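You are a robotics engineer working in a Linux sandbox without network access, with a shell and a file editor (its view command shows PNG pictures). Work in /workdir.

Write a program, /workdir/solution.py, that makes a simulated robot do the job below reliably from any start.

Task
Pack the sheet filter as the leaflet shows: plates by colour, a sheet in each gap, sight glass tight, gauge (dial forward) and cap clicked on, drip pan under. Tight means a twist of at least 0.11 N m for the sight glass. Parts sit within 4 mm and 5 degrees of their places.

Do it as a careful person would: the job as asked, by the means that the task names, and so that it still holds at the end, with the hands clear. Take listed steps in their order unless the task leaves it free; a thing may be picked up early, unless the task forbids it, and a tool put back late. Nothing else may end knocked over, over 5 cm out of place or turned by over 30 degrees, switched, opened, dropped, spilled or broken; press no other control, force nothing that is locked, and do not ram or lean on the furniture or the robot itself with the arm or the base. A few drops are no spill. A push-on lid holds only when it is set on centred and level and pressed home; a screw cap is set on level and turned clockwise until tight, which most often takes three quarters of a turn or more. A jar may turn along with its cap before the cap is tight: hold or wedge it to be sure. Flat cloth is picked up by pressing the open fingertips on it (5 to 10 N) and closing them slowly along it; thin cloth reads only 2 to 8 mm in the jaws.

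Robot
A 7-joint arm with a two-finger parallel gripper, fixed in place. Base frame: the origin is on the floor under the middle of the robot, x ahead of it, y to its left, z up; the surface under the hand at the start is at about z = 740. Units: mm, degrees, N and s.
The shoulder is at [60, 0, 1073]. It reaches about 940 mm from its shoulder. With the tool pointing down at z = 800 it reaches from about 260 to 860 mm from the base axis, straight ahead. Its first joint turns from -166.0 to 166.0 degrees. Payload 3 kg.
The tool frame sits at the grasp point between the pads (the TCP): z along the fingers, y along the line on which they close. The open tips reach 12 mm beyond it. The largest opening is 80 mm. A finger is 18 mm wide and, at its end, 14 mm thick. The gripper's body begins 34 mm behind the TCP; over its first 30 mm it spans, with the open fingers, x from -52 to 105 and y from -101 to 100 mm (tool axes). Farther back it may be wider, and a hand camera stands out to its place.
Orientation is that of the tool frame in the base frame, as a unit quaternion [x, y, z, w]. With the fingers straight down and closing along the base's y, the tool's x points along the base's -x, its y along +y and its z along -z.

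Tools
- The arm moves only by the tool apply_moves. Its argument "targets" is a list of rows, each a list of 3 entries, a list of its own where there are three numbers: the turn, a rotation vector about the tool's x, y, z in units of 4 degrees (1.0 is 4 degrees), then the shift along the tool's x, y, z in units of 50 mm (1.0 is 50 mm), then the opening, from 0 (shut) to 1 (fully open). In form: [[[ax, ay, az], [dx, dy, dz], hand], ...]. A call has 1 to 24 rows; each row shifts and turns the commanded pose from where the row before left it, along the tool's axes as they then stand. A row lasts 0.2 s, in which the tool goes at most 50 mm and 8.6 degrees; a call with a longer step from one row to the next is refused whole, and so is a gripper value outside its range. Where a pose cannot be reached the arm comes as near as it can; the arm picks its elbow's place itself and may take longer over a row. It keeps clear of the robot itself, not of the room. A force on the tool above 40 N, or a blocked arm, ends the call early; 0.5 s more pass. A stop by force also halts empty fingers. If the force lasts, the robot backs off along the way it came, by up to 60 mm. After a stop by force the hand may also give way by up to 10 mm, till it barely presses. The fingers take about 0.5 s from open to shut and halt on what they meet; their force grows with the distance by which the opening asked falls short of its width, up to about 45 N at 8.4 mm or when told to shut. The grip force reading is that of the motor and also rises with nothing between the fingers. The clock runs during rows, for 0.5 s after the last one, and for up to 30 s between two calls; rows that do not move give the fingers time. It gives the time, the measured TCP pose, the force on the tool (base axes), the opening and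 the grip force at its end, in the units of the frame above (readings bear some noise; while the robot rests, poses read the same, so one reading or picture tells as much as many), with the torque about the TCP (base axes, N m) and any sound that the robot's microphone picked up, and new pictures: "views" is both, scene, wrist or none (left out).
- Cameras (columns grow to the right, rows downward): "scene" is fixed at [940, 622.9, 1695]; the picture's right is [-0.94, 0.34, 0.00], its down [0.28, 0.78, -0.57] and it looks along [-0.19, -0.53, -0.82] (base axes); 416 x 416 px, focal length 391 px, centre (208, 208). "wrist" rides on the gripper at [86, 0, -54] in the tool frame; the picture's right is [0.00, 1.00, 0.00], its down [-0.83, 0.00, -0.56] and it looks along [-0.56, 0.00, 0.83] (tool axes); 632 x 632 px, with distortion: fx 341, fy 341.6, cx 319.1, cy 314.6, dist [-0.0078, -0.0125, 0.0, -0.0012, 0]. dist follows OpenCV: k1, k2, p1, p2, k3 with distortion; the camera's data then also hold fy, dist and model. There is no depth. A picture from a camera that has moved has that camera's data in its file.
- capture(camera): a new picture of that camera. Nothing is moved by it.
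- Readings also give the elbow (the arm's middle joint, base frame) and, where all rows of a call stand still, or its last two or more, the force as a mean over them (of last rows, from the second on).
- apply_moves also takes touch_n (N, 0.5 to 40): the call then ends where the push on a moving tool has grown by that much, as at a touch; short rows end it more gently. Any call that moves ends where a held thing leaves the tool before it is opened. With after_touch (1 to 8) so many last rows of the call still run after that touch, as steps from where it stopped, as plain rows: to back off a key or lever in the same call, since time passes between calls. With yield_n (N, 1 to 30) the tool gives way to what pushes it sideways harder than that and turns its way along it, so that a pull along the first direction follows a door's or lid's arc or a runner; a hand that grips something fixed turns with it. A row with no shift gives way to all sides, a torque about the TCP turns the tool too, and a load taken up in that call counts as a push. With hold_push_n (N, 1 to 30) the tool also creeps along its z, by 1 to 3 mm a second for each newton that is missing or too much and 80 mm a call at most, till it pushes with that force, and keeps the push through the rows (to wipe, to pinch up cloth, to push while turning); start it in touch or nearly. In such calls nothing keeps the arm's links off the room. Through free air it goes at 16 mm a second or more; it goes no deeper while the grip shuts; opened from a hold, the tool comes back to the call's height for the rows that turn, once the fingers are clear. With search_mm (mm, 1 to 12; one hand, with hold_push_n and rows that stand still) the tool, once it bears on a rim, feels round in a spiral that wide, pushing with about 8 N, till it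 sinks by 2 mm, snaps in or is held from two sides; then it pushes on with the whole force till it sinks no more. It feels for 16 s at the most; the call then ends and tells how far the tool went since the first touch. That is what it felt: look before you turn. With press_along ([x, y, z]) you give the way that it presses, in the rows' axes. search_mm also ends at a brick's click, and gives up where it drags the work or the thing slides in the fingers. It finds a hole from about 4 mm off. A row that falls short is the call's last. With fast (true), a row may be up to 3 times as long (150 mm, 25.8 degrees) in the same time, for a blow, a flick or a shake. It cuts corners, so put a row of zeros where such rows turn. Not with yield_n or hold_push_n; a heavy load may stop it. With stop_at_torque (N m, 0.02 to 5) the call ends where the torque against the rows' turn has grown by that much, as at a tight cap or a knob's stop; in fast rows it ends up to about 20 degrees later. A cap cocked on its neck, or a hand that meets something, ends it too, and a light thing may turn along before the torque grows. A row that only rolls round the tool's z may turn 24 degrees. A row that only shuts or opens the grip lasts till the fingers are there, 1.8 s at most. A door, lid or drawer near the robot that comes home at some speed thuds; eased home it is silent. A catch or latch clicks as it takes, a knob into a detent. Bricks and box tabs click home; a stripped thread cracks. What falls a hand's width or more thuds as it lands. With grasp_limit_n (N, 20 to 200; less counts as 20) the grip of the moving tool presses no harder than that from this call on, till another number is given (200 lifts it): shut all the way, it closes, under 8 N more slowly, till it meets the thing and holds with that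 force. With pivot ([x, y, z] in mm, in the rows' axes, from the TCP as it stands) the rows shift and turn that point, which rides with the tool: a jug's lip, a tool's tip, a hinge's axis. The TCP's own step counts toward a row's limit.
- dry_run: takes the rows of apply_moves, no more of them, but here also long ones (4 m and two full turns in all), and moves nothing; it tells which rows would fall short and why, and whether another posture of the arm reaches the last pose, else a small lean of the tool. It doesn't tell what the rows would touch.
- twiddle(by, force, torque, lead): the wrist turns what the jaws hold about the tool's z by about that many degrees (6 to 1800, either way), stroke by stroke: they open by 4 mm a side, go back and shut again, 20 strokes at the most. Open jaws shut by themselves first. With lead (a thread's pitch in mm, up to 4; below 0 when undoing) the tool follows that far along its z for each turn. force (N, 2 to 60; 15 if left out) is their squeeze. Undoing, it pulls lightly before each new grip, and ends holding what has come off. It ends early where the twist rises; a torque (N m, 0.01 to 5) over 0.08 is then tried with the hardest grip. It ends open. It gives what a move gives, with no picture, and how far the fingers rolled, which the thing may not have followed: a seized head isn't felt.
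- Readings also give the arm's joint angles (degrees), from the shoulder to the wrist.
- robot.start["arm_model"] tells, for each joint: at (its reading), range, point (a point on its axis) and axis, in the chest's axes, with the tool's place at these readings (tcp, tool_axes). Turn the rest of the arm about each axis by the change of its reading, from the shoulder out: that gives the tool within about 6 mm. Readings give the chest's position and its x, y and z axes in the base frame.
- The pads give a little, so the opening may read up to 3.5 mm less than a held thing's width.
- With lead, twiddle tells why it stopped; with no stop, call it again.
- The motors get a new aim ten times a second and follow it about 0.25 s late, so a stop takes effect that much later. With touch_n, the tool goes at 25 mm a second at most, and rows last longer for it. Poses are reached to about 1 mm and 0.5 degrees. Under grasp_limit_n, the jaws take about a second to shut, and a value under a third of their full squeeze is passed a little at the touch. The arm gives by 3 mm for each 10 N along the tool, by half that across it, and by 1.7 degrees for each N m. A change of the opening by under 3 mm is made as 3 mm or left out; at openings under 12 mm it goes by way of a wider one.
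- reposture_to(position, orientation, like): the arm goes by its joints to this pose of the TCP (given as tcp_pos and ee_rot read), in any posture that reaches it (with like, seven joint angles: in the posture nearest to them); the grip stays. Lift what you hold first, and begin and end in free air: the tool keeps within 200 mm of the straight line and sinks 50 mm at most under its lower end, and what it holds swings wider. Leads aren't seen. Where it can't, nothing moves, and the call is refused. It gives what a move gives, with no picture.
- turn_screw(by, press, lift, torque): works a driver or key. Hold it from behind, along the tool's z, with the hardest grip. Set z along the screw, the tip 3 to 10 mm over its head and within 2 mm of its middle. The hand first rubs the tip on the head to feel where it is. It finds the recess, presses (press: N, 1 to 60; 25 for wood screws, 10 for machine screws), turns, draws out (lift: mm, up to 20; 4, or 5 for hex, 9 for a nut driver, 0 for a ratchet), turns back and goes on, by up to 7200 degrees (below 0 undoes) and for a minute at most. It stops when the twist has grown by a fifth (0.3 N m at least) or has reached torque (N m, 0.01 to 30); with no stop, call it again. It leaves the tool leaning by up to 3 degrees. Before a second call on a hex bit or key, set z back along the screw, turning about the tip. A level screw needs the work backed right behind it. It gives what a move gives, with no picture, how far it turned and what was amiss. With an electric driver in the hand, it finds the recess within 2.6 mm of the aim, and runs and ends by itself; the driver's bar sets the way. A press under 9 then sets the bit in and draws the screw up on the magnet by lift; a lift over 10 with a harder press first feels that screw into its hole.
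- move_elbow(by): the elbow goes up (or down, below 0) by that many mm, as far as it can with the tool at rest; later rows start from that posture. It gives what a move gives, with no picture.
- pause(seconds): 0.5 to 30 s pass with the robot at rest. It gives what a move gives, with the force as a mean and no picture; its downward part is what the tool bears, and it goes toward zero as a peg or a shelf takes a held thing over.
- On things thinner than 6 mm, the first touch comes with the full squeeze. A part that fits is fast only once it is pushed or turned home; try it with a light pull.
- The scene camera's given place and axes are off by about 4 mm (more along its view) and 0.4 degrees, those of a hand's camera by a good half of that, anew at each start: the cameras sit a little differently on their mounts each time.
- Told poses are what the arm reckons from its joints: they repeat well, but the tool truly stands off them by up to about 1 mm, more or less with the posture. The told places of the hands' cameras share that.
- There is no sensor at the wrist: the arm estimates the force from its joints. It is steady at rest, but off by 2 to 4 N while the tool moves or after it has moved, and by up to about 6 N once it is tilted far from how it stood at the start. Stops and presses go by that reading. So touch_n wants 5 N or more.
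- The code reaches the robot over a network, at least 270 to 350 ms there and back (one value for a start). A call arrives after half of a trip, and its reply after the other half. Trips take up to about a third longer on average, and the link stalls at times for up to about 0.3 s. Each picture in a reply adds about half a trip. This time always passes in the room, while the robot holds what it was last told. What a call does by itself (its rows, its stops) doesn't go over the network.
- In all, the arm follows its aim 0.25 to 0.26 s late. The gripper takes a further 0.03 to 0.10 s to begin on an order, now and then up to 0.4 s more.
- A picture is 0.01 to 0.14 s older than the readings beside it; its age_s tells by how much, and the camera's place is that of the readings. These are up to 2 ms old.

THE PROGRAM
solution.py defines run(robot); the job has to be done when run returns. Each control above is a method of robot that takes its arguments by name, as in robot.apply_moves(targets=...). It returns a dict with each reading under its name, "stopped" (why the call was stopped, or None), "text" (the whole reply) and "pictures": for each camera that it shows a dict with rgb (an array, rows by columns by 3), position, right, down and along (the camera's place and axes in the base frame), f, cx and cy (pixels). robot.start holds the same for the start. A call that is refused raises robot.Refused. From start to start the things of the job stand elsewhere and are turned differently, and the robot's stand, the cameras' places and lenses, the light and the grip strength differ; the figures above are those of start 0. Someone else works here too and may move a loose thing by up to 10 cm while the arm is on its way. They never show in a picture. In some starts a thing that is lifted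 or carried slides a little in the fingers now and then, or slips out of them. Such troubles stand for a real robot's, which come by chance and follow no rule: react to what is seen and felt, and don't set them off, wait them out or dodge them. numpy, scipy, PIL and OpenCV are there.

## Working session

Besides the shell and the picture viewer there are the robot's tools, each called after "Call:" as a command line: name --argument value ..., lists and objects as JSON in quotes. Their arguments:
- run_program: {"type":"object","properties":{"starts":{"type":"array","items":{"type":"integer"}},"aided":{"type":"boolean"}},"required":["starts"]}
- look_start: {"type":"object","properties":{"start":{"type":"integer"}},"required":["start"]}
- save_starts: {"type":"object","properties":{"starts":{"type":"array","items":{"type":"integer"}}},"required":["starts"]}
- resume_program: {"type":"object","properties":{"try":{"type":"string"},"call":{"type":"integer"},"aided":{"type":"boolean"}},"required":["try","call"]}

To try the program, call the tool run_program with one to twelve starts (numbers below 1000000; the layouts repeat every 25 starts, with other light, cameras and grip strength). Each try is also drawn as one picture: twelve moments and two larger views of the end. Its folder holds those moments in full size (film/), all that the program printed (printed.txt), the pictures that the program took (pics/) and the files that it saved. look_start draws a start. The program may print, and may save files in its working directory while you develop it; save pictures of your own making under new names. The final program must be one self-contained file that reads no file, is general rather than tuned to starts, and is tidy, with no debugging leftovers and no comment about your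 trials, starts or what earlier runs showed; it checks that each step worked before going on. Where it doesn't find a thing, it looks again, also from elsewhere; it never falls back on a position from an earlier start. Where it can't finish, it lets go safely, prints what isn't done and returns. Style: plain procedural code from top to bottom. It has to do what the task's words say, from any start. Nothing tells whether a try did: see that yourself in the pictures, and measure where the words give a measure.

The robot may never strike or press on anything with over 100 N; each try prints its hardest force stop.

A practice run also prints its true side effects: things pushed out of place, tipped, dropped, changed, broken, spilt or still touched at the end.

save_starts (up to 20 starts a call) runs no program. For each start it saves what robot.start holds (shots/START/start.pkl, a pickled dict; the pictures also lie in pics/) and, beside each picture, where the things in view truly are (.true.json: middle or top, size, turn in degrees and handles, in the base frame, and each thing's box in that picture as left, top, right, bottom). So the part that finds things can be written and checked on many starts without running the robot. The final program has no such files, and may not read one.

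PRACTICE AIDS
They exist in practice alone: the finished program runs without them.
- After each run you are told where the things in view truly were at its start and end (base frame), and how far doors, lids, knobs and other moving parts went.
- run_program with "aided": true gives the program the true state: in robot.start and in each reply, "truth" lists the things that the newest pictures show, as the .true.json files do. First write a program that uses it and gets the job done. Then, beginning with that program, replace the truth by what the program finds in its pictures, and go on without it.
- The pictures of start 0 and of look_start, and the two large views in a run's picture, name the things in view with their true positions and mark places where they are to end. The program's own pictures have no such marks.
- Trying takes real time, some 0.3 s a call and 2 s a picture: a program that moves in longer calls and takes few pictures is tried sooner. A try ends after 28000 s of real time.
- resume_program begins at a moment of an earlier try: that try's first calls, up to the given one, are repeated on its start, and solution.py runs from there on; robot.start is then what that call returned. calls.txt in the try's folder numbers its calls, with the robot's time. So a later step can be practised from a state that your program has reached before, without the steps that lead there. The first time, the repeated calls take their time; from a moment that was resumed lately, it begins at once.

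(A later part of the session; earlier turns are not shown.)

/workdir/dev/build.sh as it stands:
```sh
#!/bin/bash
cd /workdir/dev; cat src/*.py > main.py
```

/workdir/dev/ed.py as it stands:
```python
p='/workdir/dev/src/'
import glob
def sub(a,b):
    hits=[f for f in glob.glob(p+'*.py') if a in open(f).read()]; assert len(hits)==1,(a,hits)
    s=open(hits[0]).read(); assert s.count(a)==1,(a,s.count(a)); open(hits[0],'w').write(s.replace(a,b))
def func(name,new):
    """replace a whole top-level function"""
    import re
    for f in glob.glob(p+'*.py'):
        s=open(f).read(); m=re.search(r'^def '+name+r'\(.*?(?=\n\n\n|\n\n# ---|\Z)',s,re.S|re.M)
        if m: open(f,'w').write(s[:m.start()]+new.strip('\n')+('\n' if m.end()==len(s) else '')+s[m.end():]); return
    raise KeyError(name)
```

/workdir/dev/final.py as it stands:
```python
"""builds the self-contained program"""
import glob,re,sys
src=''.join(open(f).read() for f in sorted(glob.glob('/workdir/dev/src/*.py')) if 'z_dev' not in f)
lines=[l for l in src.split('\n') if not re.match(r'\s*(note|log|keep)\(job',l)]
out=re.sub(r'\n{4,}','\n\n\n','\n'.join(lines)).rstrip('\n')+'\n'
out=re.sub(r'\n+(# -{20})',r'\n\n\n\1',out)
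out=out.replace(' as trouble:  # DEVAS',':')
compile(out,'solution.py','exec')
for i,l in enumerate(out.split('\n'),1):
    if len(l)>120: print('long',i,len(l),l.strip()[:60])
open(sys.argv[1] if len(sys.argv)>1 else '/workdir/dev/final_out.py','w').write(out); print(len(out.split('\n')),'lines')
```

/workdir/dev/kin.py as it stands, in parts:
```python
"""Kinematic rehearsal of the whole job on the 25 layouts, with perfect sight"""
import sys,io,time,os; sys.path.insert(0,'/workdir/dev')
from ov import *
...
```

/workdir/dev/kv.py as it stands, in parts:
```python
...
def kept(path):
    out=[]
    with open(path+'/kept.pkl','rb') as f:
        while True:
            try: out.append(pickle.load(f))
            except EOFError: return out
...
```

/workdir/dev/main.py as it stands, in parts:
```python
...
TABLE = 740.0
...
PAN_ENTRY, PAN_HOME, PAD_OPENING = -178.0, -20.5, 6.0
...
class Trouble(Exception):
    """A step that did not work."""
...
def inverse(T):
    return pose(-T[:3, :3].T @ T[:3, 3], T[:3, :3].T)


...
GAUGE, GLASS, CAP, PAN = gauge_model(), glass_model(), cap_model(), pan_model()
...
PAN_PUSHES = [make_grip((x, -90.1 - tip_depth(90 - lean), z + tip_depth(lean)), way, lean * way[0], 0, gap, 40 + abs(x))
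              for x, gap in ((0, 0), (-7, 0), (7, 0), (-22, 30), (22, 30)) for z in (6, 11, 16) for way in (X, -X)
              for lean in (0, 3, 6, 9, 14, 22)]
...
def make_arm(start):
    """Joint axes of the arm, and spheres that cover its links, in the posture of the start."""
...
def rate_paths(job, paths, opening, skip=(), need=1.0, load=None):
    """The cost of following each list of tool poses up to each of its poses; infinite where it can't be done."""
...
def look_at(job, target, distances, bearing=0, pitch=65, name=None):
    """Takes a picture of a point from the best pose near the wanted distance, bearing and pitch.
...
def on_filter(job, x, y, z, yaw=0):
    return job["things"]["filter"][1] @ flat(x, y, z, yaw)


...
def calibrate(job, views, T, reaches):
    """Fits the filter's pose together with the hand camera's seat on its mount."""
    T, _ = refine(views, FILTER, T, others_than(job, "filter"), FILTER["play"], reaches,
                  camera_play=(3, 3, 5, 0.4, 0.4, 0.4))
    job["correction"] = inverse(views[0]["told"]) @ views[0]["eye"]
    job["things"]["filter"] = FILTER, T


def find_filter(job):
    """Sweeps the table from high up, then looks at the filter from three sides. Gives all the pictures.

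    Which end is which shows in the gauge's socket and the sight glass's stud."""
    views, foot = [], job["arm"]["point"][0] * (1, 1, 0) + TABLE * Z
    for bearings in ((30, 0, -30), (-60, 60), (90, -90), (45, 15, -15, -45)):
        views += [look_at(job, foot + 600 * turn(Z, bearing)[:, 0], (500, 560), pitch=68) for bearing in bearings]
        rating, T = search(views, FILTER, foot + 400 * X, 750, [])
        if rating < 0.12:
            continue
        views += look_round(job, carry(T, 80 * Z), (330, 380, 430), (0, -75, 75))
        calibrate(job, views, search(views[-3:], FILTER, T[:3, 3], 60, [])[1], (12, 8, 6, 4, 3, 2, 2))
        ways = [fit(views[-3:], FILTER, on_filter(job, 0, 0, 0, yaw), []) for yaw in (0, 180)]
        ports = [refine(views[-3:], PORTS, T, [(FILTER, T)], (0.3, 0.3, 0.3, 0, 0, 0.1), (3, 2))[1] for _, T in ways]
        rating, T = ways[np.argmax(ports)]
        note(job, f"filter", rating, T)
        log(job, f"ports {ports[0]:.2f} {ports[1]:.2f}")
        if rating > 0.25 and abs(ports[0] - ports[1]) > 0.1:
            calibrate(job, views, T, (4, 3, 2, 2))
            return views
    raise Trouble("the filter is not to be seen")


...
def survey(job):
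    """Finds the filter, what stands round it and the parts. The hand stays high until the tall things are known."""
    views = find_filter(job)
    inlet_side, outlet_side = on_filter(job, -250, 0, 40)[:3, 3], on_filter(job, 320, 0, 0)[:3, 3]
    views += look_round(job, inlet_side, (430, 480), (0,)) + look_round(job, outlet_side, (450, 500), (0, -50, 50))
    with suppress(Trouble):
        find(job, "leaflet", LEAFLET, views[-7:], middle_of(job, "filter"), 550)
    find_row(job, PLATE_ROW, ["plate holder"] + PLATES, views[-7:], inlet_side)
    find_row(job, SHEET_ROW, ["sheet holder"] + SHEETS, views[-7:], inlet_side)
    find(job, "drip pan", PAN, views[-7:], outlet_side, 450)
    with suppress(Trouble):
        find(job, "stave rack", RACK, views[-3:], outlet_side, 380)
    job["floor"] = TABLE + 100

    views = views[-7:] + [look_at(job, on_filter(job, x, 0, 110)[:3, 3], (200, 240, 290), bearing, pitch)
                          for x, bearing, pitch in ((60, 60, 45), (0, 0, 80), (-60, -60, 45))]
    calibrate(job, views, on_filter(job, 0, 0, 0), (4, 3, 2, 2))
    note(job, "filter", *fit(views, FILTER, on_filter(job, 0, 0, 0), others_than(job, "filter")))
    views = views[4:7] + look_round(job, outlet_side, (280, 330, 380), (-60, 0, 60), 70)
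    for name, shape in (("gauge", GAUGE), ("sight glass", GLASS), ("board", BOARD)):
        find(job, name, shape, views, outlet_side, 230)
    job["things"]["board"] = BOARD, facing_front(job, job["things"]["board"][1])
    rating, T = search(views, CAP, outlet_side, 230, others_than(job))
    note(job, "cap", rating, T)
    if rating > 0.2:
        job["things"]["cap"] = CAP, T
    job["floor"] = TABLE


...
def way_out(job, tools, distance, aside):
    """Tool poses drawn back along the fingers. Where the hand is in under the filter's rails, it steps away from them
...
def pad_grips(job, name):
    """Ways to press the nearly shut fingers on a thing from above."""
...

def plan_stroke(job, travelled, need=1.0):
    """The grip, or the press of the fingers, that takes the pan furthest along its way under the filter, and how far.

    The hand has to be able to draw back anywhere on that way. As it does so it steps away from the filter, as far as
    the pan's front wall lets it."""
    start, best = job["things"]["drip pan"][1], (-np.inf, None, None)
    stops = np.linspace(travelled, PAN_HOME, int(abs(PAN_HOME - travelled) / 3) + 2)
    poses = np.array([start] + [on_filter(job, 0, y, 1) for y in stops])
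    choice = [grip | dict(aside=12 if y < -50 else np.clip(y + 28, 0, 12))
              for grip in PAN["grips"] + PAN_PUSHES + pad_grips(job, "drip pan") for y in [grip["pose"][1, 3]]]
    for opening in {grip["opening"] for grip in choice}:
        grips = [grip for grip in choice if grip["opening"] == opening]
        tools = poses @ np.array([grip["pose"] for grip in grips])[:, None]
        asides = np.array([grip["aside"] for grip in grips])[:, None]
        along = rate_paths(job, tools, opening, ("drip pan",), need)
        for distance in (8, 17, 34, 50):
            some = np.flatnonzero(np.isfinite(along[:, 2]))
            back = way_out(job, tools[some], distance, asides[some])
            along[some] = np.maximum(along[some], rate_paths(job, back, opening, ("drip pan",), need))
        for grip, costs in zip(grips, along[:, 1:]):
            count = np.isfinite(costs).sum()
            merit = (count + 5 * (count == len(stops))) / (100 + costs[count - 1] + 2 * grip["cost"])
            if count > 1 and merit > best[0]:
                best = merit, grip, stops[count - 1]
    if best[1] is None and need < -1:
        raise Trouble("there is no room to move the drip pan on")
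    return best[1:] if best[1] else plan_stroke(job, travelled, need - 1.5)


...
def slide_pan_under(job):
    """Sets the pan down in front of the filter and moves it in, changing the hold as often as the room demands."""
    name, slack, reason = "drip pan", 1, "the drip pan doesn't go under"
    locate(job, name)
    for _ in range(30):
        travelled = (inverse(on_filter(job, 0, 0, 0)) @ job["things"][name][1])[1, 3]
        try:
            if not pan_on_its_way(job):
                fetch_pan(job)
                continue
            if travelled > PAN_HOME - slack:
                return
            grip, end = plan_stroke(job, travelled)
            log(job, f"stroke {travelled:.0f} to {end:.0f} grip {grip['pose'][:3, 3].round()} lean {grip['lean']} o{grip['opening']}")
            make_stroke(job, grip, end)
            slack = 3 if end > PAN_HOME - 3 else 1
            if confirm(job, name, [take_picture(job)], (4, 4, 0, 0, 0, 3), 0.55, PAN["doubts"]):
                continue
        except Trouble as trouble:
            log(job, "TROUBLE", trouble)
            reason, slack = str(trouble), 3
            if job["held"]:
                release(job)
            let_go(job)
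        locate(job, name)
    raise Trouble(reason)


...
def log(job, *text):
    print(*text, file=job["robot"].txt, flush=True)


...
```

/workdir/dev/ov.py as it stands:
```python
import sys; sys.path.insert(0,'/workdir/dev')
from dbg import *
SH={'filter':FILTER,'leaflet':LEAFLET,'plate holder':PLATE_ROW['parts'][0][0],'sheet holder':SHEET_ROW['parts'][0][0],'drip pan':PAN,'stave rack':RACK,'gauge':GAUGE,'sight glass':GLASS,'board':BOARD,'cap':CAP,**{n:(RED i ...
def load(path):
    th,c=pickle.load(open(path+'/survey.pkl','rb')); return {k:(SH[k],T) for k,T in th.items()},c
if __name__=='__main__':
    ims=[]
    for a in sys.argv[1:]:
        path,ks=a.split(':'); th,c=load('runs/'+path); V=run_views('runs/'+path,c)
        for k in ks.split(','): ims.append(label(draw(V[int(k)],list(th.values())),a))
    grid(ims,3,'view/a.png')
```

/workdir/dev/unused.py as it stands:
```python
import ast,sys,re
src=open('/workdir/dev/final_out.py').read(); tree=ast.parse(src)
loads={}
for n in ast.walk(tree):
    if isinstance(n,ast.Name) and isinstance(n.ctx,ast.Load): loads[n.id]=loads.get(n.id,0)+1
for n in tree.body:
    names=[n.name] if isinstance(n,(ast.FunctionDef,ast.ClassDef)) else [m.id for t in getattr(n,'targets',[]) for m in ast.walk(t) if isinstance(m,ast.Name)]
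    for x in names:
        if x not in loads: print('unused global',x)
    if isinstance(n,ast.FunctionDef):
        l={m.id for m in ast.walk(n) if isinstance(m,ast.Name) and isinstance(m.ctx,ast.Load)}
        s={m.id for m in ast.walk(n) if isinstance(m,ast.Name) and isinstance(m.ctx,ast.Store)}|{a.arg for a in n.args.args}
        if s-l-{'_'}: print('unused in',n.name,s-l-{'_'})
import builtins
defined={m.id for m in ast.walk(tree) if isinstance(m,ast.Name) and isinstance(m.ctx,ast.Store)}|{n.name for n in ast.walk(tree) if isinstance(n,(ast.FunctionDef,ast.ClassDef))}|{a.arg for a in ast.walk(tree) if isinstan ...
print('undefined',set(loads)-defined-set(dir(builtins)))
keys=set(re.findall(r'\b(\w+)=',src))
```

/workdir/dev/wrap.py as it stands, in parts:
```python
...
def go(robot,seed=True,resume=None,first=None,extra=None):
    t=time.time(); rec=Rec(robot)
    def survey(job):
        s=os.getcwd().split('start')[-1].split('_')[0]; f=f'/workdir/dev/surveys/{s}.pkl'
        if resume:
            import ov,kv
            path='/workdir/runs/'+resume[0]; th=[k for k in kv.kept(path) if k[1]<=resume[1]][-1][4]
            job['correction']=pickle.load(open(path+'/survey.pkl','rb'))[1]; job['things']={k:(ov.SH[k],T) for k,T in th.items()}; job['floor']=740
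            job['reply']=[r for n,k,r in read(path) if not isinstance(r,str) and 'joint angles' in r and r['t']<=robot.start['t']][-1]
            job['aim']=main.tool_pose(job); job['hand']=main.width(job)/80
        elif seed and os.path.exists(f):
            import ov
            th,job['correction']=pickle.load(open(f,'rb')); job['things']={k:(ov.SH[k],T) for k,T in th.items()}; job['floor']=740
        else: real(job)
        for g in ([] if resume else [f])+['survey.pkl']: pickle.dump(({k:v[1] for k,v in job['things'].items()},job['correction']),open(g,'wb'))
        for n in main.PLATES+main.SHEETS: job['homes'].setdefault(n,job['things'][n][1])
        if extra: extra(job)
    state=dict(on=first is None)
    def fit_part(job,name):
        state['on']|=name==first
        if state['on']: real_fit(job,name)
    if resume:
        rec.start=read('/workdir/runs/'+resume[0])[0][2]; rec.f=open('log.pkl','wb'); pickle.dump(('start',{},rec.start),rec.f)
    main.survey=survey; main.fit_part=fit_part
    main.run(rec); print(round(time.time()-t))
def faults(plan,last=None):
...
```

View /workdir/start0/pics/000_scene.png

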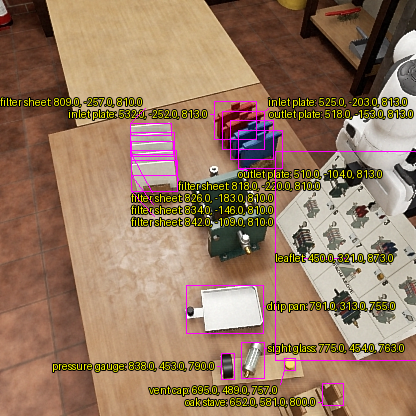

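```bash
cd /workdir; grep -h "set down left\|stroke" runs/046_start1056/log.txt | tail -3; sed -n '/stroke -37/,$p' runs/046_start1056/log.txt | cut -c1-200
```

```text
stroke -178 to -35 grip [  0. -81.  19.] lean 10 o36
stroke -37 to -20 grip [  0. -81.  21.] lean 30 o36
stroke -24 to -20 grip [  0. -81.  21.] lean 30 o36
stroke -37 to -20 grip [  0. -81.  21.] lean 30 o36
  [330] 785.0 apply n2  [674.4, 85.0, 809.1] F [0.3, 1.1, -0.7] w 35.6 0.0 q [7, 38, 0, 102, 1, 50, -173] mean force: [0.31, 1.11, -0.61]
  [331] 787.0 repos n0  [692.0, 85.0, 805.0] F [-0.8, 0.7, 0.6] w 35.6 0.1 q [6, 54, 2, 72, 2, 83, -174]
  [332] capture wrist
confirm1 drip pan moved [0.2 0.1] colour 0.45 0.71 [  0.3 -36.7   0.5] yaw -0.1 tilt 0.2
  [333] 788.6 apply n1  [682.6, 84.5, 788.0] F [0.1, 0.4, 0.6] w 35.6 0.0 q [5, 54, 2, 75, 2, 80, -174]
  [334] 790.0 apply n2 {'touch_n': 8} [675.9, 84.9, 777.1] F [1.0, 0.7, 1.0] w 35.6 0.1 q [5, 54, 2, 77, 2, 78, -174]
  [335] 792.0 apply n3 {'touch_n': 8} [655.6, 84.8, 762.2] F [-0.3, -0.5, 2.0] w 35.6 0.1 q [6, 52, 1, 84, 3, 74, -174]
  [336] 793.4 apply n2  [655.7, 84.5, 762.3] F [-0.3, -0.6, 2.0] w 17.4 44.9 q [6, 52, 1, 84, 3, 74, -174] mean force: [-0.24, -0.5, 2.09]
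  [337] 794.5 apply n1  [655.6, 84.5, 762.3] F [-0.2, -0.6, 1.9] w 17.4 45.3 q [6, 52, 1, 84, 3, 74, -174]
  [338] 795.9 apply n2 {'touch_n': 8} [639.7, 84.8, 762.5] F [0.0, -0.3, -0.1] w 17.4 45.1 q [6, 49, 1, 89, 3, 72, -174]
  [339] 797.0 apply n1  [639.9, 84.6, 762.5] F [-1.5, -0.3, 2.4] w 17.4 45.0 q [6, 49, 1, 89, 3, 72, -174]
  [340] 798.0 apply n1  [640.0, 84.6, 762.5] F [-0.8, -0.4, 0.3] w 17.4 44.9 q [6, 49, 1, 89, 3, 72, -174]
  [341] 799.5 apply n2  [640.0, 84.6, 762.5] F [0.0, -0.2, -0.4] w 31.6 0.1 q [6, 49, 1, 89, 3, 72, -174] mean force: [-0.14, -0.25, -0.32]
  [342] 800.7 apply n2  [660.0, 84.7, 777.4] F [0.2, 0.2, 0.2] w 31.6 0.0 q [6, 51, 1, 83, 2, 76, -174]
  [343] 802.1 apply n3  [676.8, 84.5, 806.0] F [0.2, 0.0, 0.0] w 31.6 0.1 q [6, 51, 2, 78, 2, 81, -174]
  [344] capture wrist
confirm1 drip pan moved [3.1 0.3] colour 0.47 0.57 [  0.6 -23.7   1.3] yaw -0.3 tilt 0.2
stroke -24 to -20 grip [  0. -81.  21.] lean 30 o36
  [345] 811.5 apply n2  [676.6, 84.4, 806.0] F [0.1, 0.0, -0.1] w 35.6 0.1 q [6, 51, 2, 78, 2, 81, -174] mean force: [0.02, -0.01, -0.05]
  [346] 812.6 repos n0  [679.3, 84.3, 805.8] F [0.5, 0.4, 0.0] w 35.6 0.1 q [5, 52, 2, 77, 2, 81, -174]
  [347] capture wrist
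confirm1 drip pan moved [0.8 0. ] colour 0.39 0.51 [  0.6 -24.5   1.3] yaw -0.3 tilt 0.2
  [348] 814.3 apply n1  [670.4, 84.9, 788.9] F [0.6, 0.4, 0.9] w 35.6 0.0 q [5, 52, 2, 80, 2, 78, -174]
  [349] 815.6 apply n2 {'touch_n': 8} [664.5, 85.0, 777.5] F [0.0, 0.0, 1.4] w 35.6 0.1 q [5, 52, 2, 81, 2, 76, -174]
  [350] 817.5 apply n3 {'touch_n': 8} [643.1, 84.8, 763.1] F [-0.8, -0.7, 1.5] w 35.6 0.0 q [6, 50, 1, 88, 3, 72, -174]
  [351] 818.9 apply n2  [643.1, 84.7, 763.1] F [-0.7, -0.7, 1.4] w 17.4 44.6 q [6, 50, 1, 88, 3, 72, -174] mean force: [-0.7, -0.8, 1.53]
  [352] 820.0 apply n1  [643.1, 84.9, 763.1] F [-1.4, -0.3, 2.1] w 17.4 44.3 q [6, 50, 1, 88, 3, 72, -174]
  [353] 821.0 apply n1 {'touch_n': 8} [642.3, 84.2, 764.1] F [5.4, -0.6, 1.1] w 17.4 44.9 q [6, 49, 1, 88, 3, 72, -174]
  [354] 822.0 apply n1  [642.7, 84.3, 763.0] F [6.6, 0.3, 1.3] w 17.4 45.1 q [6, 50, 1, 88, 3, 72, -174]
  [355] 823.0 apply n1  [642.5, 84.2, 764.2] F [7.5, 0.4, 0.5] w 17.4 44.8 q [6, 49, 1, 89, 3, 71, -174]
  [356] 824.9 apply n2  [642.6, 84.2, 764.1] F [-0.8, 0.5, 0.4] w 32.5 0.1 q [6, 49, 1, 88, 3, 71, -174] mean force: [-0.64, 0.51, 0.29]
  [357] 826.1 apply n2  [659.7, 84.4, 777.2] F [0.1, 0.6, 1.8] w 32.5 0.0 q [6, 51, 1, 83, 3, 76, -174]
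  [358] 827.6 apply n3  [676.5, 84.6, 806.4] F [-0.9, 0.0, 0.5] w 32.5 0.0 q [6, 51, 1, 78, 2, 81, -174]
  [359] capture wrist
confirm1 drip pan moved [1.9 0.2] colour 0.51 0.50 [ -0.2 -21.6   1.5] yaw 0.1 tilt 0.3
  [360] 830.5 apply n2  [676.5, 84.6, 806.5] F [-0.9, 0.2, 0.5] w 80.0 0.1 q [6, 51, 1, 78, 2, 81, -174] mean force: [-0.87, 0.05, 0.54]
  [361] 832.2 repos n0  [693.0, 86.6, 849.7] F [-0.9, 0.1, 0.6] w 80.0 0.1 q [6, 48, 2, 77, 2, 81, -174]
  [362] 837.9 repos n0  [522.3, 97.4, 1014.6] F [-0.6, 0.4, 1.4] w 80.0 0.1 q [14, -10, -2, 140, 0, 46, 28]
  [363] 839.1 repos n0  [516.7, 97.2, 981.6] F [-0.2, -0.2, 0.4] w 80.0 0.1 q [14, -7, -2, 141, 0, 46, 28]
  [364] capture wrist
  [365] 844.7 repos n0  [591.3, 49.2, 982.2] F [-0.6, 0.8, 1.3] w 80.0 0.0 q [11, 4, -6, 128, 0, 48, -124]
  [366] capture wrist
confirm2 drip pan moved [4.6 0.3] colour 0.42 0.76 [ -0.4 -19.    0. ] yaw 0.2 tilt 0.0
  [367] 850.8 repos n0  [474.9, 34.2, 1116.0] F [1.2, 0.8, 0.6] w 80.0 0.0 q [4, -25, 1, 137, 0, 68, 4]
```

```bash
cd /workdir && cat > /tmp/e3.py <<'E'
import sys; sys.path.insert(0,'/workdir/dev')
from ed import *
func('plan_stroke','''def rate_strokes(job, grips, poses, need):
    """The cost of taking the pan from the first of its poses to each of the others, for grips of one opening.

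    The hand has to be able to draw back anywhere on that way."""
    tools = poses @ np.array([grip["pose"] for grip in grips])[:, None]
    opening, asides = grips[0]["opening"], np.array([grip["aside"] for grip in grips])[:, None]
    along = rate_paths(job, tools, opening, ("drip pan",), need)
    for distance in (8, 17, 34, 50):
        some = np.flatnonzero(np.isfinite(along[:, 2]))
        back = way_out(job, tools[some], distance, asides[some])
        along[some] = np.maximum(along[some], rate_paths(job, back, opening, ("drip pan",), need))
    return along[:, 1:]


def plan_stroke(job, travelled, need=1.0):
    """The grip, or the press of the fingers, that takes the pan furthest along its way under the filter, and how far.

    As the hand draws back it steps away from the filter, as far as the pan's front wall lets it."""
    start, best = job["things"]["drip pan"][1], (-np.inf, None, None)
    stops = np.linspace(travelled, PAN_HOME, int(abs(PAN_HOME - travelled) / 3) + 2)
    poses = np.array([start] + [on_filter(job, 0, y, 1) for y in stops])
    choice = [grip | dict(aside=12 if y < -50 else np.clip(y + 28, 0, 12))
              for grip in PAN["grips"] + PAN_PUSHES + pad_grips(job, "drip pan") for y in [grip["pose"][1, 3]]]
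    for opening in {grip["opening"] for grip in choice}:
        alike = [grip for grip in choice if grip["opening"] == opening]
        for grips in (alike[k:k + 1000] for k in range(0, len(alike), 1000)):
            for grip, costs in zip(grips, rate_strokes(job, grips, poses, need)):
                count = np.isfinite(costs).sum()
                merit = (count + 5 * (count == len(stops))) / (100 + costs[count - 1] + 2 * grip["cost"])
                if count > 1 and merit > best[0]:
                    best = merit, grip, stops[count - 1]
    if best[1] is None and need < -1:
        raise Trouble("there is no room to move the drip pan on")
    return best[1:] if best[1] else plan_stroke(job, travelled, need - 1.5)
''')
sub('''            slack = 3 if end > PAN_HOME - 3 else 1
''','''            slack += 0.6 * (end > PAN_HOME - 1)
''')
sub('''            reason, slack = str(trouble), 3
''','''            reason, slack = str(trouble), slack + 0.6
''')
sub('''            if travelled > PAN_HOME - slack:
''','''            if travelled > PAN_HOME - min(slack, 3):
''')
E
python3 /tmp/e3.py; cat /tmp/kin.out | cut -c1-200; pgrep -f kin.py
```

```text
789
811
812
```

```bash
cd /workdir && dev/build.sh; cat > /tmp/f7.py <<'E'
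import sys; sys.path.insert(0,'/workdir/dev')
import resource,time
from main import *
import ov,kv,pickle,main
rss=lambda:resource.getrusage(0).ru_maxrss//1024
main.log=lambda job,*t:print(*t)
for run,i in (('046_start1034',-1),('046_start1052',-1),('046_start1060',-3)):
  path='/workdir/runs/'+run
  K=kv.kept(path); start=pickle.load(open(path+'/log.pkl','rb'))[2]; k=K[i]
  th=dict(k[4]); th[k[2]]=k[3][0]
  job=dict(arm=make_arm(start),things={k:(ov.SH[k],T) for k,T in th.items()},homes={},floor=TABLE,held=None,hindered=[],left=['drip pan'])
  t=time.process_time(); y=(inverse(th['filter'])@th['drip pan'])[1,3]
  g,e=plan_stroke(job,y); print(run,y,e,g['lean'],g['opening'],g['pose'][:3,3].round(),time.process_time()-t,rss())
E
python3 /tmp/f7.py; cat /tmp/kin.out | cut -c1-200; sed -n '/took sheet 1/,/took sheet 2/p' runs/046_start1054/log.txt | cut -c1-180 | head -70
```

```text
046_start1034 -23.453900534930312 -20.5 22.0 0 [   0. -103.   30.] 13.80553038 129
046_start1052 -22.199212735984474 -20.5 22.0 0 [   0. -103.   30.] 13.439831647000002 135
046_start1060 -178.10464408461576 -97.81548577735867 8 22 [-50. -33.  18.] 56.873320781000004 148
took sheet 1 lean 10 drop 16 o24
  [107] 242.2 apply n8  [726.2, 6.4, 993.5] F [-1.4, -1.8, -0.9] w 3.3 29.3 q [0, 20, 0, 106, 1, 44, -7]
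  [108] 244.1 repos n0  [561.5, 82.2, 1024.6] F [-2.7, -2.3, -0.4] w 4.5 29.0 q [6, -8, 3, 138, -3, 40, 12]
  [109] capture wrist
in hand sheet 1 0.50 [-1.6 -0.   2.8] [ 0.1 15.7  0. ]
  [110] 246.8 apply n2  [558.1, 82.0, 1026.7] F [-1.0, -3.4, 0.3] w 4.3 29.0 q [4, -12, 5, 149, -10, 19, 18]
  [111] 247.8 apply n1  [559.2, 82.2, 1005.3] F [-2.3, -2.9, 1.1] w 4.4 28.8 q [3, -10, 6, 150, -12, 15, 20]
  [112] 250.1 apply n11 {'touch_n': 8} [558.6, 81.7, 979.3] F [-1.6, -2.9, 1.0] w 4.6 28.9 q [0, -6, 7, 150, -18, 10, 25] stopped in row 4: the force on the tool changed by as much
  [113] 251.1 apply n1  [558.3, 82.9, 982.6] F [-0.8, -2.9, -0.7] w 4.8 29.5 q [2, -6, 6, 151, -13, 11, 21]
  [114] 252.6 apply n9 {'touch_n': 8} [558.7, 82.6, 978.3] F [-1.5, -4.2, 1.3] w 4.7 28.9 q [1, -6, 7, 150, -16, 10, 23] stopped in row 2: the force on the tool changed by as much 
set down left 77.1 over 92.1
  [115] 253.8 apply n2  [558.8, 83.8, 1026.1] F [-0.8, -1.4, -1.4] w 3.8 29.0 q [4, -12, 5, 149, -8, 18, 17]
  [116] capture wrist
in hand sheet 1 0.47 [0.7 0.  0.2] [ 0.1 -0.8  0. ]
  [117] 256.3 apply n1  [559.3, 84.1, 1026.4] F [-1.4, -2.7, -0.8] w 3.7 28.8 q [5, -12, 5, 148, -8, 19, 16]
  [118] 257.3 apply n1  [558.6, 84.3, 1005.0] F [-1.1, -1.8, 0.7] w 3.9 28.6 q [4, -9, 5, 149, -9, 15, 17]
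  [119] 259.8 apply n11 {'touch_n': 8} [559.1, 84.9, 974.8] F [-3.4, -0.4, 1.5] w 3.9 29.2 q [2, -5, 6, 150, -14, 10, 22] stopped in row 5: the force on the tool changed by as much
  [120] 260.8 apply n1  [559.1, 83.3, 979.2] F [-1.5, -0.5, -0.8] w 3.7 28.9 q [3, -6, 6, 150, -13, 11, 20]
  [121] 262.3 apply n8 {'touch_n': 8} [559.3, 83.8, 975.0] F [-0.8, -1.8, 1.3] w 3.7 29.4 q [2, -5, 6, 150, -13, 10, 21] stopped in row 2: the force on the tool changed by as much 
set down left 73.8 over 88.3
  [122] 263.5 apply n2  [558.9, 84.0, 1026.8] F [-1.9, -2.3, -0.5] w 3.0 29.0 q [4, -12, 5, 148, -9, 20, 18]
  [123] capture wrist
in hand sheet 1 0.63 [ 0.1  0.2 -0.7] [ 0.  -0.5  0.4]
  [124] 266.1 apply n1  [559.6, 81.4, 1026.1] F [-1.0, -1.3, 0.8] w 3.0 28.9 q [4, -12, 5, 148, -8, 20, 16]
  [125] 267.1 apply n1  [559.4, 81.2, 1003.9] F [-1.4, -1.4, -0.2] w 3.0 29.3 q [4, -9, 5, 149, -10, 16, 17]
  [126] 269.3 apply n11 {'touch_n': 8} [560.4, 82.0, 979.6] F [-0.6, -1.3, 1.3] w 2.9 29.2 q [2, -6, 6, 150, -13, 12, 20] stopped in row 4: the force on the tool changed by as much
  [127] 270.3 apply n1  [558.5, 80.9, 983.2] F [-1.7, -1.9, -2.1] w 2.9 29.3 q [3, -7, 6, 150, -12, 13, 19]
  [128] 271.7 apply n9 {'touch_n': 8} [559.0, 81.3, 980.5] F [-1.4, -0.2, -0.2] w 2.9 29.2 q [3, -6, 6, 150, -12, 12, 19] stopped in row 2: the force on the tool changed by as much
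set down left 79.4 over 94.4
  [129] 272.9 apply n2  [559.4, 82.1, 1026.2] F [-0.9, 0.0, -1.0] w 2.6 29.2 q [4, -12, 5, 148, -8, 20, 17]
  [130] capture wrist
in hand sheet 1 0.45 [ 0.  -0.3 -1. ] [-0.3 -0.5  0.4]
  [131] 275.3 apply n1  [557.9, 82.9, 1024.8] F [-0.6, -0.5, -1.2] w 2.6 29.2 q [4, -12, 5, 148, -9, 20, 16]
  [132] 276.4 apply n1  [557.9, 82.6, 1002.5] F [-1.7, -0.5, -0.3] w 2.6 29.4 q [3, -9, 6, 149, -11, 17, 18]
  [133] 278.1 apply n11 {'touch_n': 8} [557.7, 84.1, 974.5] F [0.4, -1.2, -0.2] w 0.0 22.4 q [2, -5, 7, 150, -14, 12, 21] stopped in row 4: the held thing left the tool; the comman
TROUBLE the sheet 1 slipped out of the fingers
  [134] 279.1 apply n1  [557.7, 84.0, 974.4] F [0.4, -1.1, 0.1] w 0.0 22.9 q [2, -5, 7, 150, -14, 12, 21] mean force: [0.39, -0.95, 0.04]
  [135] 280.4 apply n2  [557.7, 84.0, 974.5] F [0.3, -0.8, 0.1] w 13.0 0.0 q [2, -5, 7, 150, -14, 12, 21] mean force: [0.38, -0.93, 0.03]
  [136] 282.0 apply n4  [537.3, 84.1, 1020.2] F [0.0, -2.3, 0.6] w 13.0 0.1 q [5, -15, 5, 152, -8, 20, 17]
  [137] 283.6 apply n2  [537.4, 84.1, 1020.3] F [0.0, -2.1, 0.8] w 80.0 0.1 q [5, -15, 5, 152, -8, 20, 17] mean force: [-0.07, -2.16, 0.81]
  [138] 285.9 repos n0  [568.8, 97.2, 1105.1] F [-1.9, -1.3, -0.2] w 80.0 0.1 q [7, -6, 3, 121, 0, 66, 46]
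  [139] capture wrist
  [140] 289.8 repos n0  [574.2, 65.9, 1105.5] F [-2.5, 1.0, -0.8] w 80.0 0.1 q [10, -6, -2, 121, 0, 66, -46]
  [141] capture wrist
confirm2 sheet 1 moved [3.5 1.4] colour 0.69 0.39 [-53.2   2.1 127.1] yaw 0.7 tilt 1.1
  [142] 292.6 repos n0  [598.0, 85.8, 1178.6] F [-2.0, -0.9, -0.1] w 80.0 0.1 q [10, 7, -1, 91, 0, 97, 0]
  [143] capture wrist
sheet 1 0.40 [-84.  -24.7  21.1] yaw -175.9 tilt 19.8
  [144] 299.9 repos n0  [571.0, 43.7, 993.3] F [-1.7, -0.9, 0.9] w 80.0 0.1 q [8, 0, -3, 131, 0, 49, 0]
  [145] capture wrist
  [146] 302.8 repos n0  [578.6, 28.8, 993.4] F [-0.8, -0.8, 0.4] w 80.0 0.0 q [6, 1, -3, 130, 0, 50, -47]
  [147] capture wrist
confirm2 sheet 1 moved [3.3 1. ] colour 0.72 0.28 [-87.1 -23.7  20.7] yaw -176.0 tilt 19.4
off 49.3 20.1
plan sheet 1: direct inf best inf of 1 here 0 there 144
TROUBLE there is no way to hold the sheet 1
  [148] 307.3 apply n4 {'touch_n': 15} [578.1, 28.6, 1025.2] F [-2.3, -0.7, 0.7] w 80.0 0.0 q [6, -2, -3, 128, 0, 54, -47]
  [149] 308.5 apply n2  [578.2, 28.6, 1025.2] F [-2.3, -0.8, 0.5] w 80.0 0.1 q [6, -2, -3, 128, 0, 54, -47] mean force: [-2.18, -0.84, 0.6]
  [150] 310.8 repos n0  [570.6, 44.1, 993.2] F [-1.3, -0.6, 0.5] w 80.0 0.0 q [7, 0, -2, 131, 0, 50, 0]
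  [151] capture wrist
  [152] 313.6 repos n0  [578.5, 28.4, 993.5] F [-1.5, 0.0, 1.1] w 80.0 0.0 q [6, 1, -2, 130, 0, 50, -47]
  [153] capture wrist
confirm2 sheet 1 moved [2.7 0.7] colour 0.69 0.27 [-86.7 -24.   20.9] yaw 4.1 tilt 19.6
  [154] 316.4 repos n0  [603.7, 46.3, 1067.5] F [-1.6, 0.5, -1.6] w 80.0 0.1 q [8, 9, -3, 105, 0, 81, 0]
  [155] capture wrist
sheet 1 0.26 [-85.2 -36.1   7.7] yaw 16.7 tilt 2.9
  [156] 323.5 repos n0  [635.7, 38.4, 960.4] F [-2.7, -0.1, 0.4] w 80.0 0.1 q [4, 15, -3, 115, 11, 56, 50]
  [157] capture wrist
  [158] 326.2 repos n0  [641.7, 52.7, 960.3] F [-3.1, 1.1, -0.2] w 80.0 0.1 q [3, 19, 3, 109, -1, 63, 0]
  [159] capture wrist
```

```bash
cd /workdir && sed -n '/\[159\]/,/took sheet 2/p' runs/046_start1054/log.txt | grep -vE "capture|repos n0|mean force" | cut -c1-160 | head -60; cat dev/kv.py | head -40
```

```text
sheet 1 0.28 [-90.2 -10.5   6.7] yaw 15.3 tilt 13.7
sheet 1 0.31 [  45.9 -129.4   10.9] yaw 96.2 tilt 26.5
confirm2 sheet 1 moved [8.  3.4] colour 0.37 0.06 [  42.9 -122.    10. ] yaw 92.9 tilt 25.1
off 128.7 86.9
plan sheet 1: direct inf best inf of 1 here 0 there 144
TROUBLE there is no way to hold the sheet 1
  [190] 412.1 apply n4 {'touch_n': 15} [679.5, 157.6, 1012.3] F [-2.8, -0.9, 0.0] w 80.0 0.1 q [13, 19, 1, 102, -1, 59, -46]
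confirm2 sheet 1 moved [8.5 3.5] colour 0.06 0.05 [  42.5 -121.7    9.9] yaw -87.1 tilt 24.9
sheet 1 0.10 [-106.  -77.    9.] yaw 60.1 tilt 9.6
sheet 1 0.21 [140.6 -69.   10.7] yaw 65.2 tilt 4.4
sheet 1 0.28 [-81.  -53.    9.1] yaw -172.2 tilt 11.8
confirm2 sheet 1 moved [7.2 3.7] colour 0.69 0.11 [-81.  -60.1   9.6] yaw -170.0 tilt 14.1
off 61.1 13.9
plan sheet 1: direct inf best inf of 1 here 0 there 144
TROUBLE there is no way to hold the sheet 1
  [232] 515.8 apply n4 {'touch_n': 15} [615.8, 30.5, 1015.8] F [-2.7, -0.1, 0.8] w 80.0 0.0 q [6, 5, -3, 121, 0, 54, -47]
confirm2 sheet 1 moved [5.7 2.9] colour 0.68 0.16 [-80.8 -58.7  11.9] yaw 9.9 tilt 14.0
sheet 1 0.29 [-87.7 -29.4   5.7] yaw 17.6 tilt 6.0
sheet 1 0.30 [-111.6   66.1   11.8] yaw 1.5 tilt 9.2
sheet 1 0.90 [-126.2  100.3   16.3] yaw 2.5 tilt 24.1
confirm2 sheet 1 moved [0.3 0.2] colour 0.97 0.88 [-126.3  100.5   16. ] yaw 2.4 tilt 24.2
off 91.8 24.2
plan sheet 1: direct 76 best 76 of 1 here 50 there 144
confirm1 sheet 1 moved [0.2 0. ] colour 0.95 0.94 [-126.5  100.4   16. ] yaw 2.4 tilt 24.2
  [265] 592.5 apply n1  [489.2, 52.1, 886.9] F [-1.1, 0.3, 0.7] w 24.0 0.0 q [3, 4, 8, 144, -26, 44, 31]
  [266] 594.6 apply n3 {'touch_n': 8} [486.1, 43.2, 858.6] F [-2.4, 0.8, 2.5] w 24.0 0.0 q [2, 8, 7, 144, -30, 40, 33]
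took sheet 1 lean 10 drop 16 o24
  [268] 598.4 apply n8  [486.9, 42.9, 998.5] F [-2.4, -0.4, -0.2] w 3.6 28.9 q [4, -10, 8, 141, -19, 60, 21]
in hand sheet 1 0.92 [-0.  -0.2 -0.2] [-0.  -0.2 -0. ]
  [272] 602.4 apply n1  [561.3, 82.7, 1024.4] F [-1.3, 0.9, 1.0] w 3.6 28.7 q [6, -8, 4, 138, -2, 40, 11]
  [273] 603.5 apply n1  [561.3, 82.7, 1002.8] F [-1.6, -0.4, 1.9] w 3.6 28.8 q [5, -6, 4, 139, -2, 37, 11]
  [274] 608.3 apply n11 {'touch_n': 8} [561.2, 83.3, 899.8] F [-2.3, 0.7, -0.3] w 3.6 28.6 q [5, 7, 4, 142, -6, 21, 14]
set down left 0.0 over 15.6
  [277] 612.4 apply n4  [552.8, 83.2, 948.7] F [-1.4, 1.3, -0.1] w 13.6 0.0 q [5, -1, 4, 143, -3, 28, 12]
confirm2 sheet 1 moved [2.8 1.1] colour 0.58 0.97 [-49.2  -2.   39.9] yaw -0.0 tilt 1.1
off 0.8 1.1
plan sheet 2: direct 62 best 62 of 1 here 150 there 144
confirm1 sheet 2 moved [0.4 0. ] colour 0.79 0.90 [-162.8 -170.4   10. ] yaw 6.4 tilt 0.0
  [286] 625.1 apply n1  [725.2, -31.4, 884.4] F [-1.5, -0.4, 1.2] w 24.0 0.1 q [-3, 30, 0, 109, 3, 32, -12]
  [287] 627.2 apply n4 {'touch_n': 8} [729.7, -31.1, 854.6] F [-1.6, -1.3, 2.0] w 24.0 0.1 q [-3, 34, 0, 107, 3, 29, -12]
took sheet 2 lean 10 drop 16 o24
"""kv.py run [idx,...]: list or draw kept fits"""
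import sys; sys.path.insert(0,'/workdir/dev')
from ov import *
def kept(path):
    out=[]
    with open(path+'/kept.pkl','rb') as f:
        while True:
            try: out.append(pickle.load(f))
            except EOFError: return out
def getall(run):
    path='/workdir/runs/'+run; th,c=load(path); V=run_views(path,c); L=read(path)
    # call number ignoring refusals
    n=0; num={}
    for i,(nm,k,r) in enumerate(L):
        if i and not isinstance(r,str): n+=1
        num[i]=n
    for v in V: v['n']=num[v['call']]
    K=kept(path)
    return [(tag,max((v for v in V if v['n']<=n),key=lambda v:v['n']),name,poses,{k:(SH[k],T) for k,T in t.items()}) for tag,n,name,poses,t in K],V
if __name__=='__main__':
    K,V=getall(sys.argv[1])
    if len(sys.argv)==2: print(' | '.join(f"{i}:{k[0][0]} {k[2].replace(' plate','').replace('sheet ','s')} [{k[1]['n']}]" for i,k in enumerate(K)))
    else:
        ims=[label(draw(K[i][1],[(SH[K[i][2]],K[i][3][0])]),f"{i} {K[i][0]} {K[i][2]}") for i in map(int,sys.argv[2].split(','))]
        grid(ims,min(3,len(ims)),'/workdir/view/a.png')
```

```bash
cd /workdir && python3 dev/kv.py 046_start1054 | tr '|' '\n' | grep -n "s1" | head -8
```

```text
13: 12:c s1 [103] 
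14: 13:h s1 [109] 
15: 14:h s1 [116] 
16: 15:h s1 [123] 
17: 16:h s1 [130] 
18: 17:c s1 [141] 
19: 18:c s1 [147] 
20: 19:c s1 [153] 
```

```bash
cd /workdir && python3 dev/kv.py 046_start1054 13,15,17 2>&1 | tail -3
```

```text
(no output)
```

View /workdir/view/a.png

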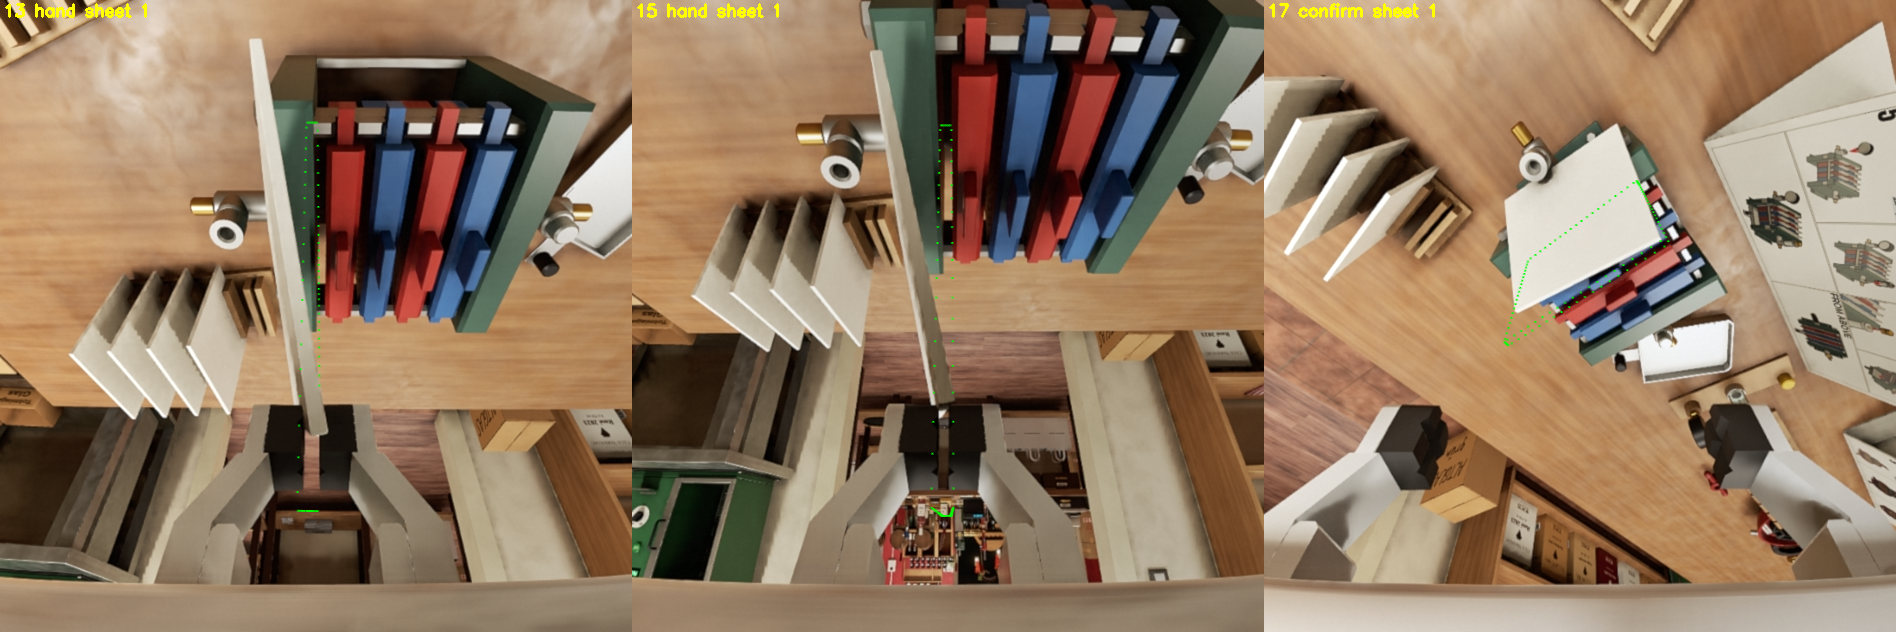

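```bash
cd /workdir && cat > /tmp/e4.py <<'E'
import sys; sys.path.insert(0,'/workdir/dev')
from ed import *
sub('''then looks at the filter from three sides. Gives all the pictures.''','''then looks at the filter from three sides. Gives these three pictures.''')
sub('''            calibrate(job, views, T, (4, 3, 2, 2))
            return views
''','''            calibrate(job, views, T, (4, 3, 2, 2))
            return views[-3:]
''')
sub('''LEAFLET, views[-7:], ''','''LEAFLET, views, ''')
sub('''PLATES, views[-7:], ''','''PLATES, views, ''')
sub('''SHEETS, views[-7:], ''','''SHEETS, views, ''')
sub('''PAN, views[-7:], ''','''PAN, views, ''')
sub('''    views = views[-7:] + [look_at(job, on_filter(job, x, 0, 110)[:3, 3], (200, 240, 290), bearing, pitch)
                          for x,''','''    views += [look_at(job, on_filter(job, x, 0, 110)[:3, 3], (200, 240, 290), bearing, pitch)
              for x,''')
E
python3 /tmp/e4.py; dev/build.sh; sed -i 's/print(round(time.time()-t))/import resource; print(round(time.time()-t),"s",resource.getrusage(0).ru_maxrss\/\/1024,"MB")/' dev/wrap.py; python3 dev/final.py; python3 dev/unused.py | tail -3; while pgrep -f kin.py >/dev/null; do sleep 10; done; cut -c1-200 /tmp/kin.out
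```

```text
1738 lines
unused in set_aside {'cost'}
undefined {'np', 'suppress', 'ConvexHull', 'cv2', 'Rotation'}
0: drip pan inf/166; gauge inf/inf; room: drag ['board', 'gauge', 'glass', 'cap'] [-20.  35.   0.] lean 15; glass inf/205; glass inf/127; -154o22; -125o22; -74o6.0; room: drag ['drip pan'] [-0. 51.  0
1: gauge inf/290; -110o22; -50o36; -20o0 (391s)
2: room: push holder 26 24.0 [[-1.0, -0.3, 0.0], [0.0, -0.2, -1.0], [117.1, 15.0, 29.4]]; glass inf/200; glass inf/132; -74o36; -23o36 (630s)
3: glass inf/193; glass inf/125; -35o36; -20o36 (332s)
4: -98o22; -35o36; -20o0 (645s)
5: -101o22; -35o36; -20o0 (516s)
6: -35o36; -20o36 (156s)
7: gauge inf/inf; room: drag ['board', 'gauge', 'glass', 'cap'] [-10.  39.   0.] lean 8; glass inf/218; glass inf/127; -101o22; -35o36; -20o0 (108s)
8: room: push holder 24 36.0 [[-1.0, 0.0, 0.0], [-0.0, -0.2, -1.0], [115.5, 15.0, 29.4]]; glass inf/212; glass inf/132; -80o6.0; room: drag ['drip pan'] [ 0. 98.  0.] lean 15; -20o0 (53s)
9: glass inf/126; -74o36; -23o36 (198s)
10: second blue plate 154/154; -98o22; -35o36; -20o0 (138s)
11: drip pan inf/340; drip pan inf/185; gauge inf/inf; room: drag ['gauge'] [-28.  28.   0.] lean 45; gauge inf/296; gauge 154/154; glass inf/99; -166o6.0; room: drag ['drip pan'] [ 0. 12.  0.] lean 0
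12: -119o22; -44o6.0; room: drag ['drip pan'] [ 0. 74.  0.] lean 4; -20o0 (52s)
13: glass inf/193; glass inf/125; -44o36; -20o36 (117s)
14: gauge inf/inf; room: aside glass 35; gauge inf/391; gauge 156/156; -101o22; -35o36; -20o0 (148s)
15: -122o22; -56o36; -20o0 (73s)
16: -44o36; -20o0 (63s)
17: glass inf/216; glass inf/129; -104o22; -26o0; -20o0 (66s)
18: gauge inf/251; -50o6.0; room: drag ['drip pan'] [ -0. 128.   0.] lean 4; -20o0 (65s)
19: gauge inf/167; glass inf/93; cap inf/inf; room: drag ['board', 'cap'] [-35. -20.   0.] lean 30; -154o22; -133o22; -113o22; -68o6.0; room: drag ['drip pan'] [-0. 45.  0.] lean 15; -53o36; -26o0; -2
20: -74o36; -23o36 (112s)
21: glass inf/191; glass inf/123; -56o36; -23o36 (79s)
22: glass inf/253; glass inf/144; -157o6.0; room: drag ['drip pan'] [-0. 21.  0.] lean 0; -136o6.0; room: drag ['drip pan'] [ 0. 21.  0.] lean 0; -119o6.0; room: drag ['drip pan'] [ 0. 18.  0.] lean 0
23: gauge inf/283; -20o36 (123s)
24: glass inf/209; glass inf/130; -44o36; -20o36 (88s)
```

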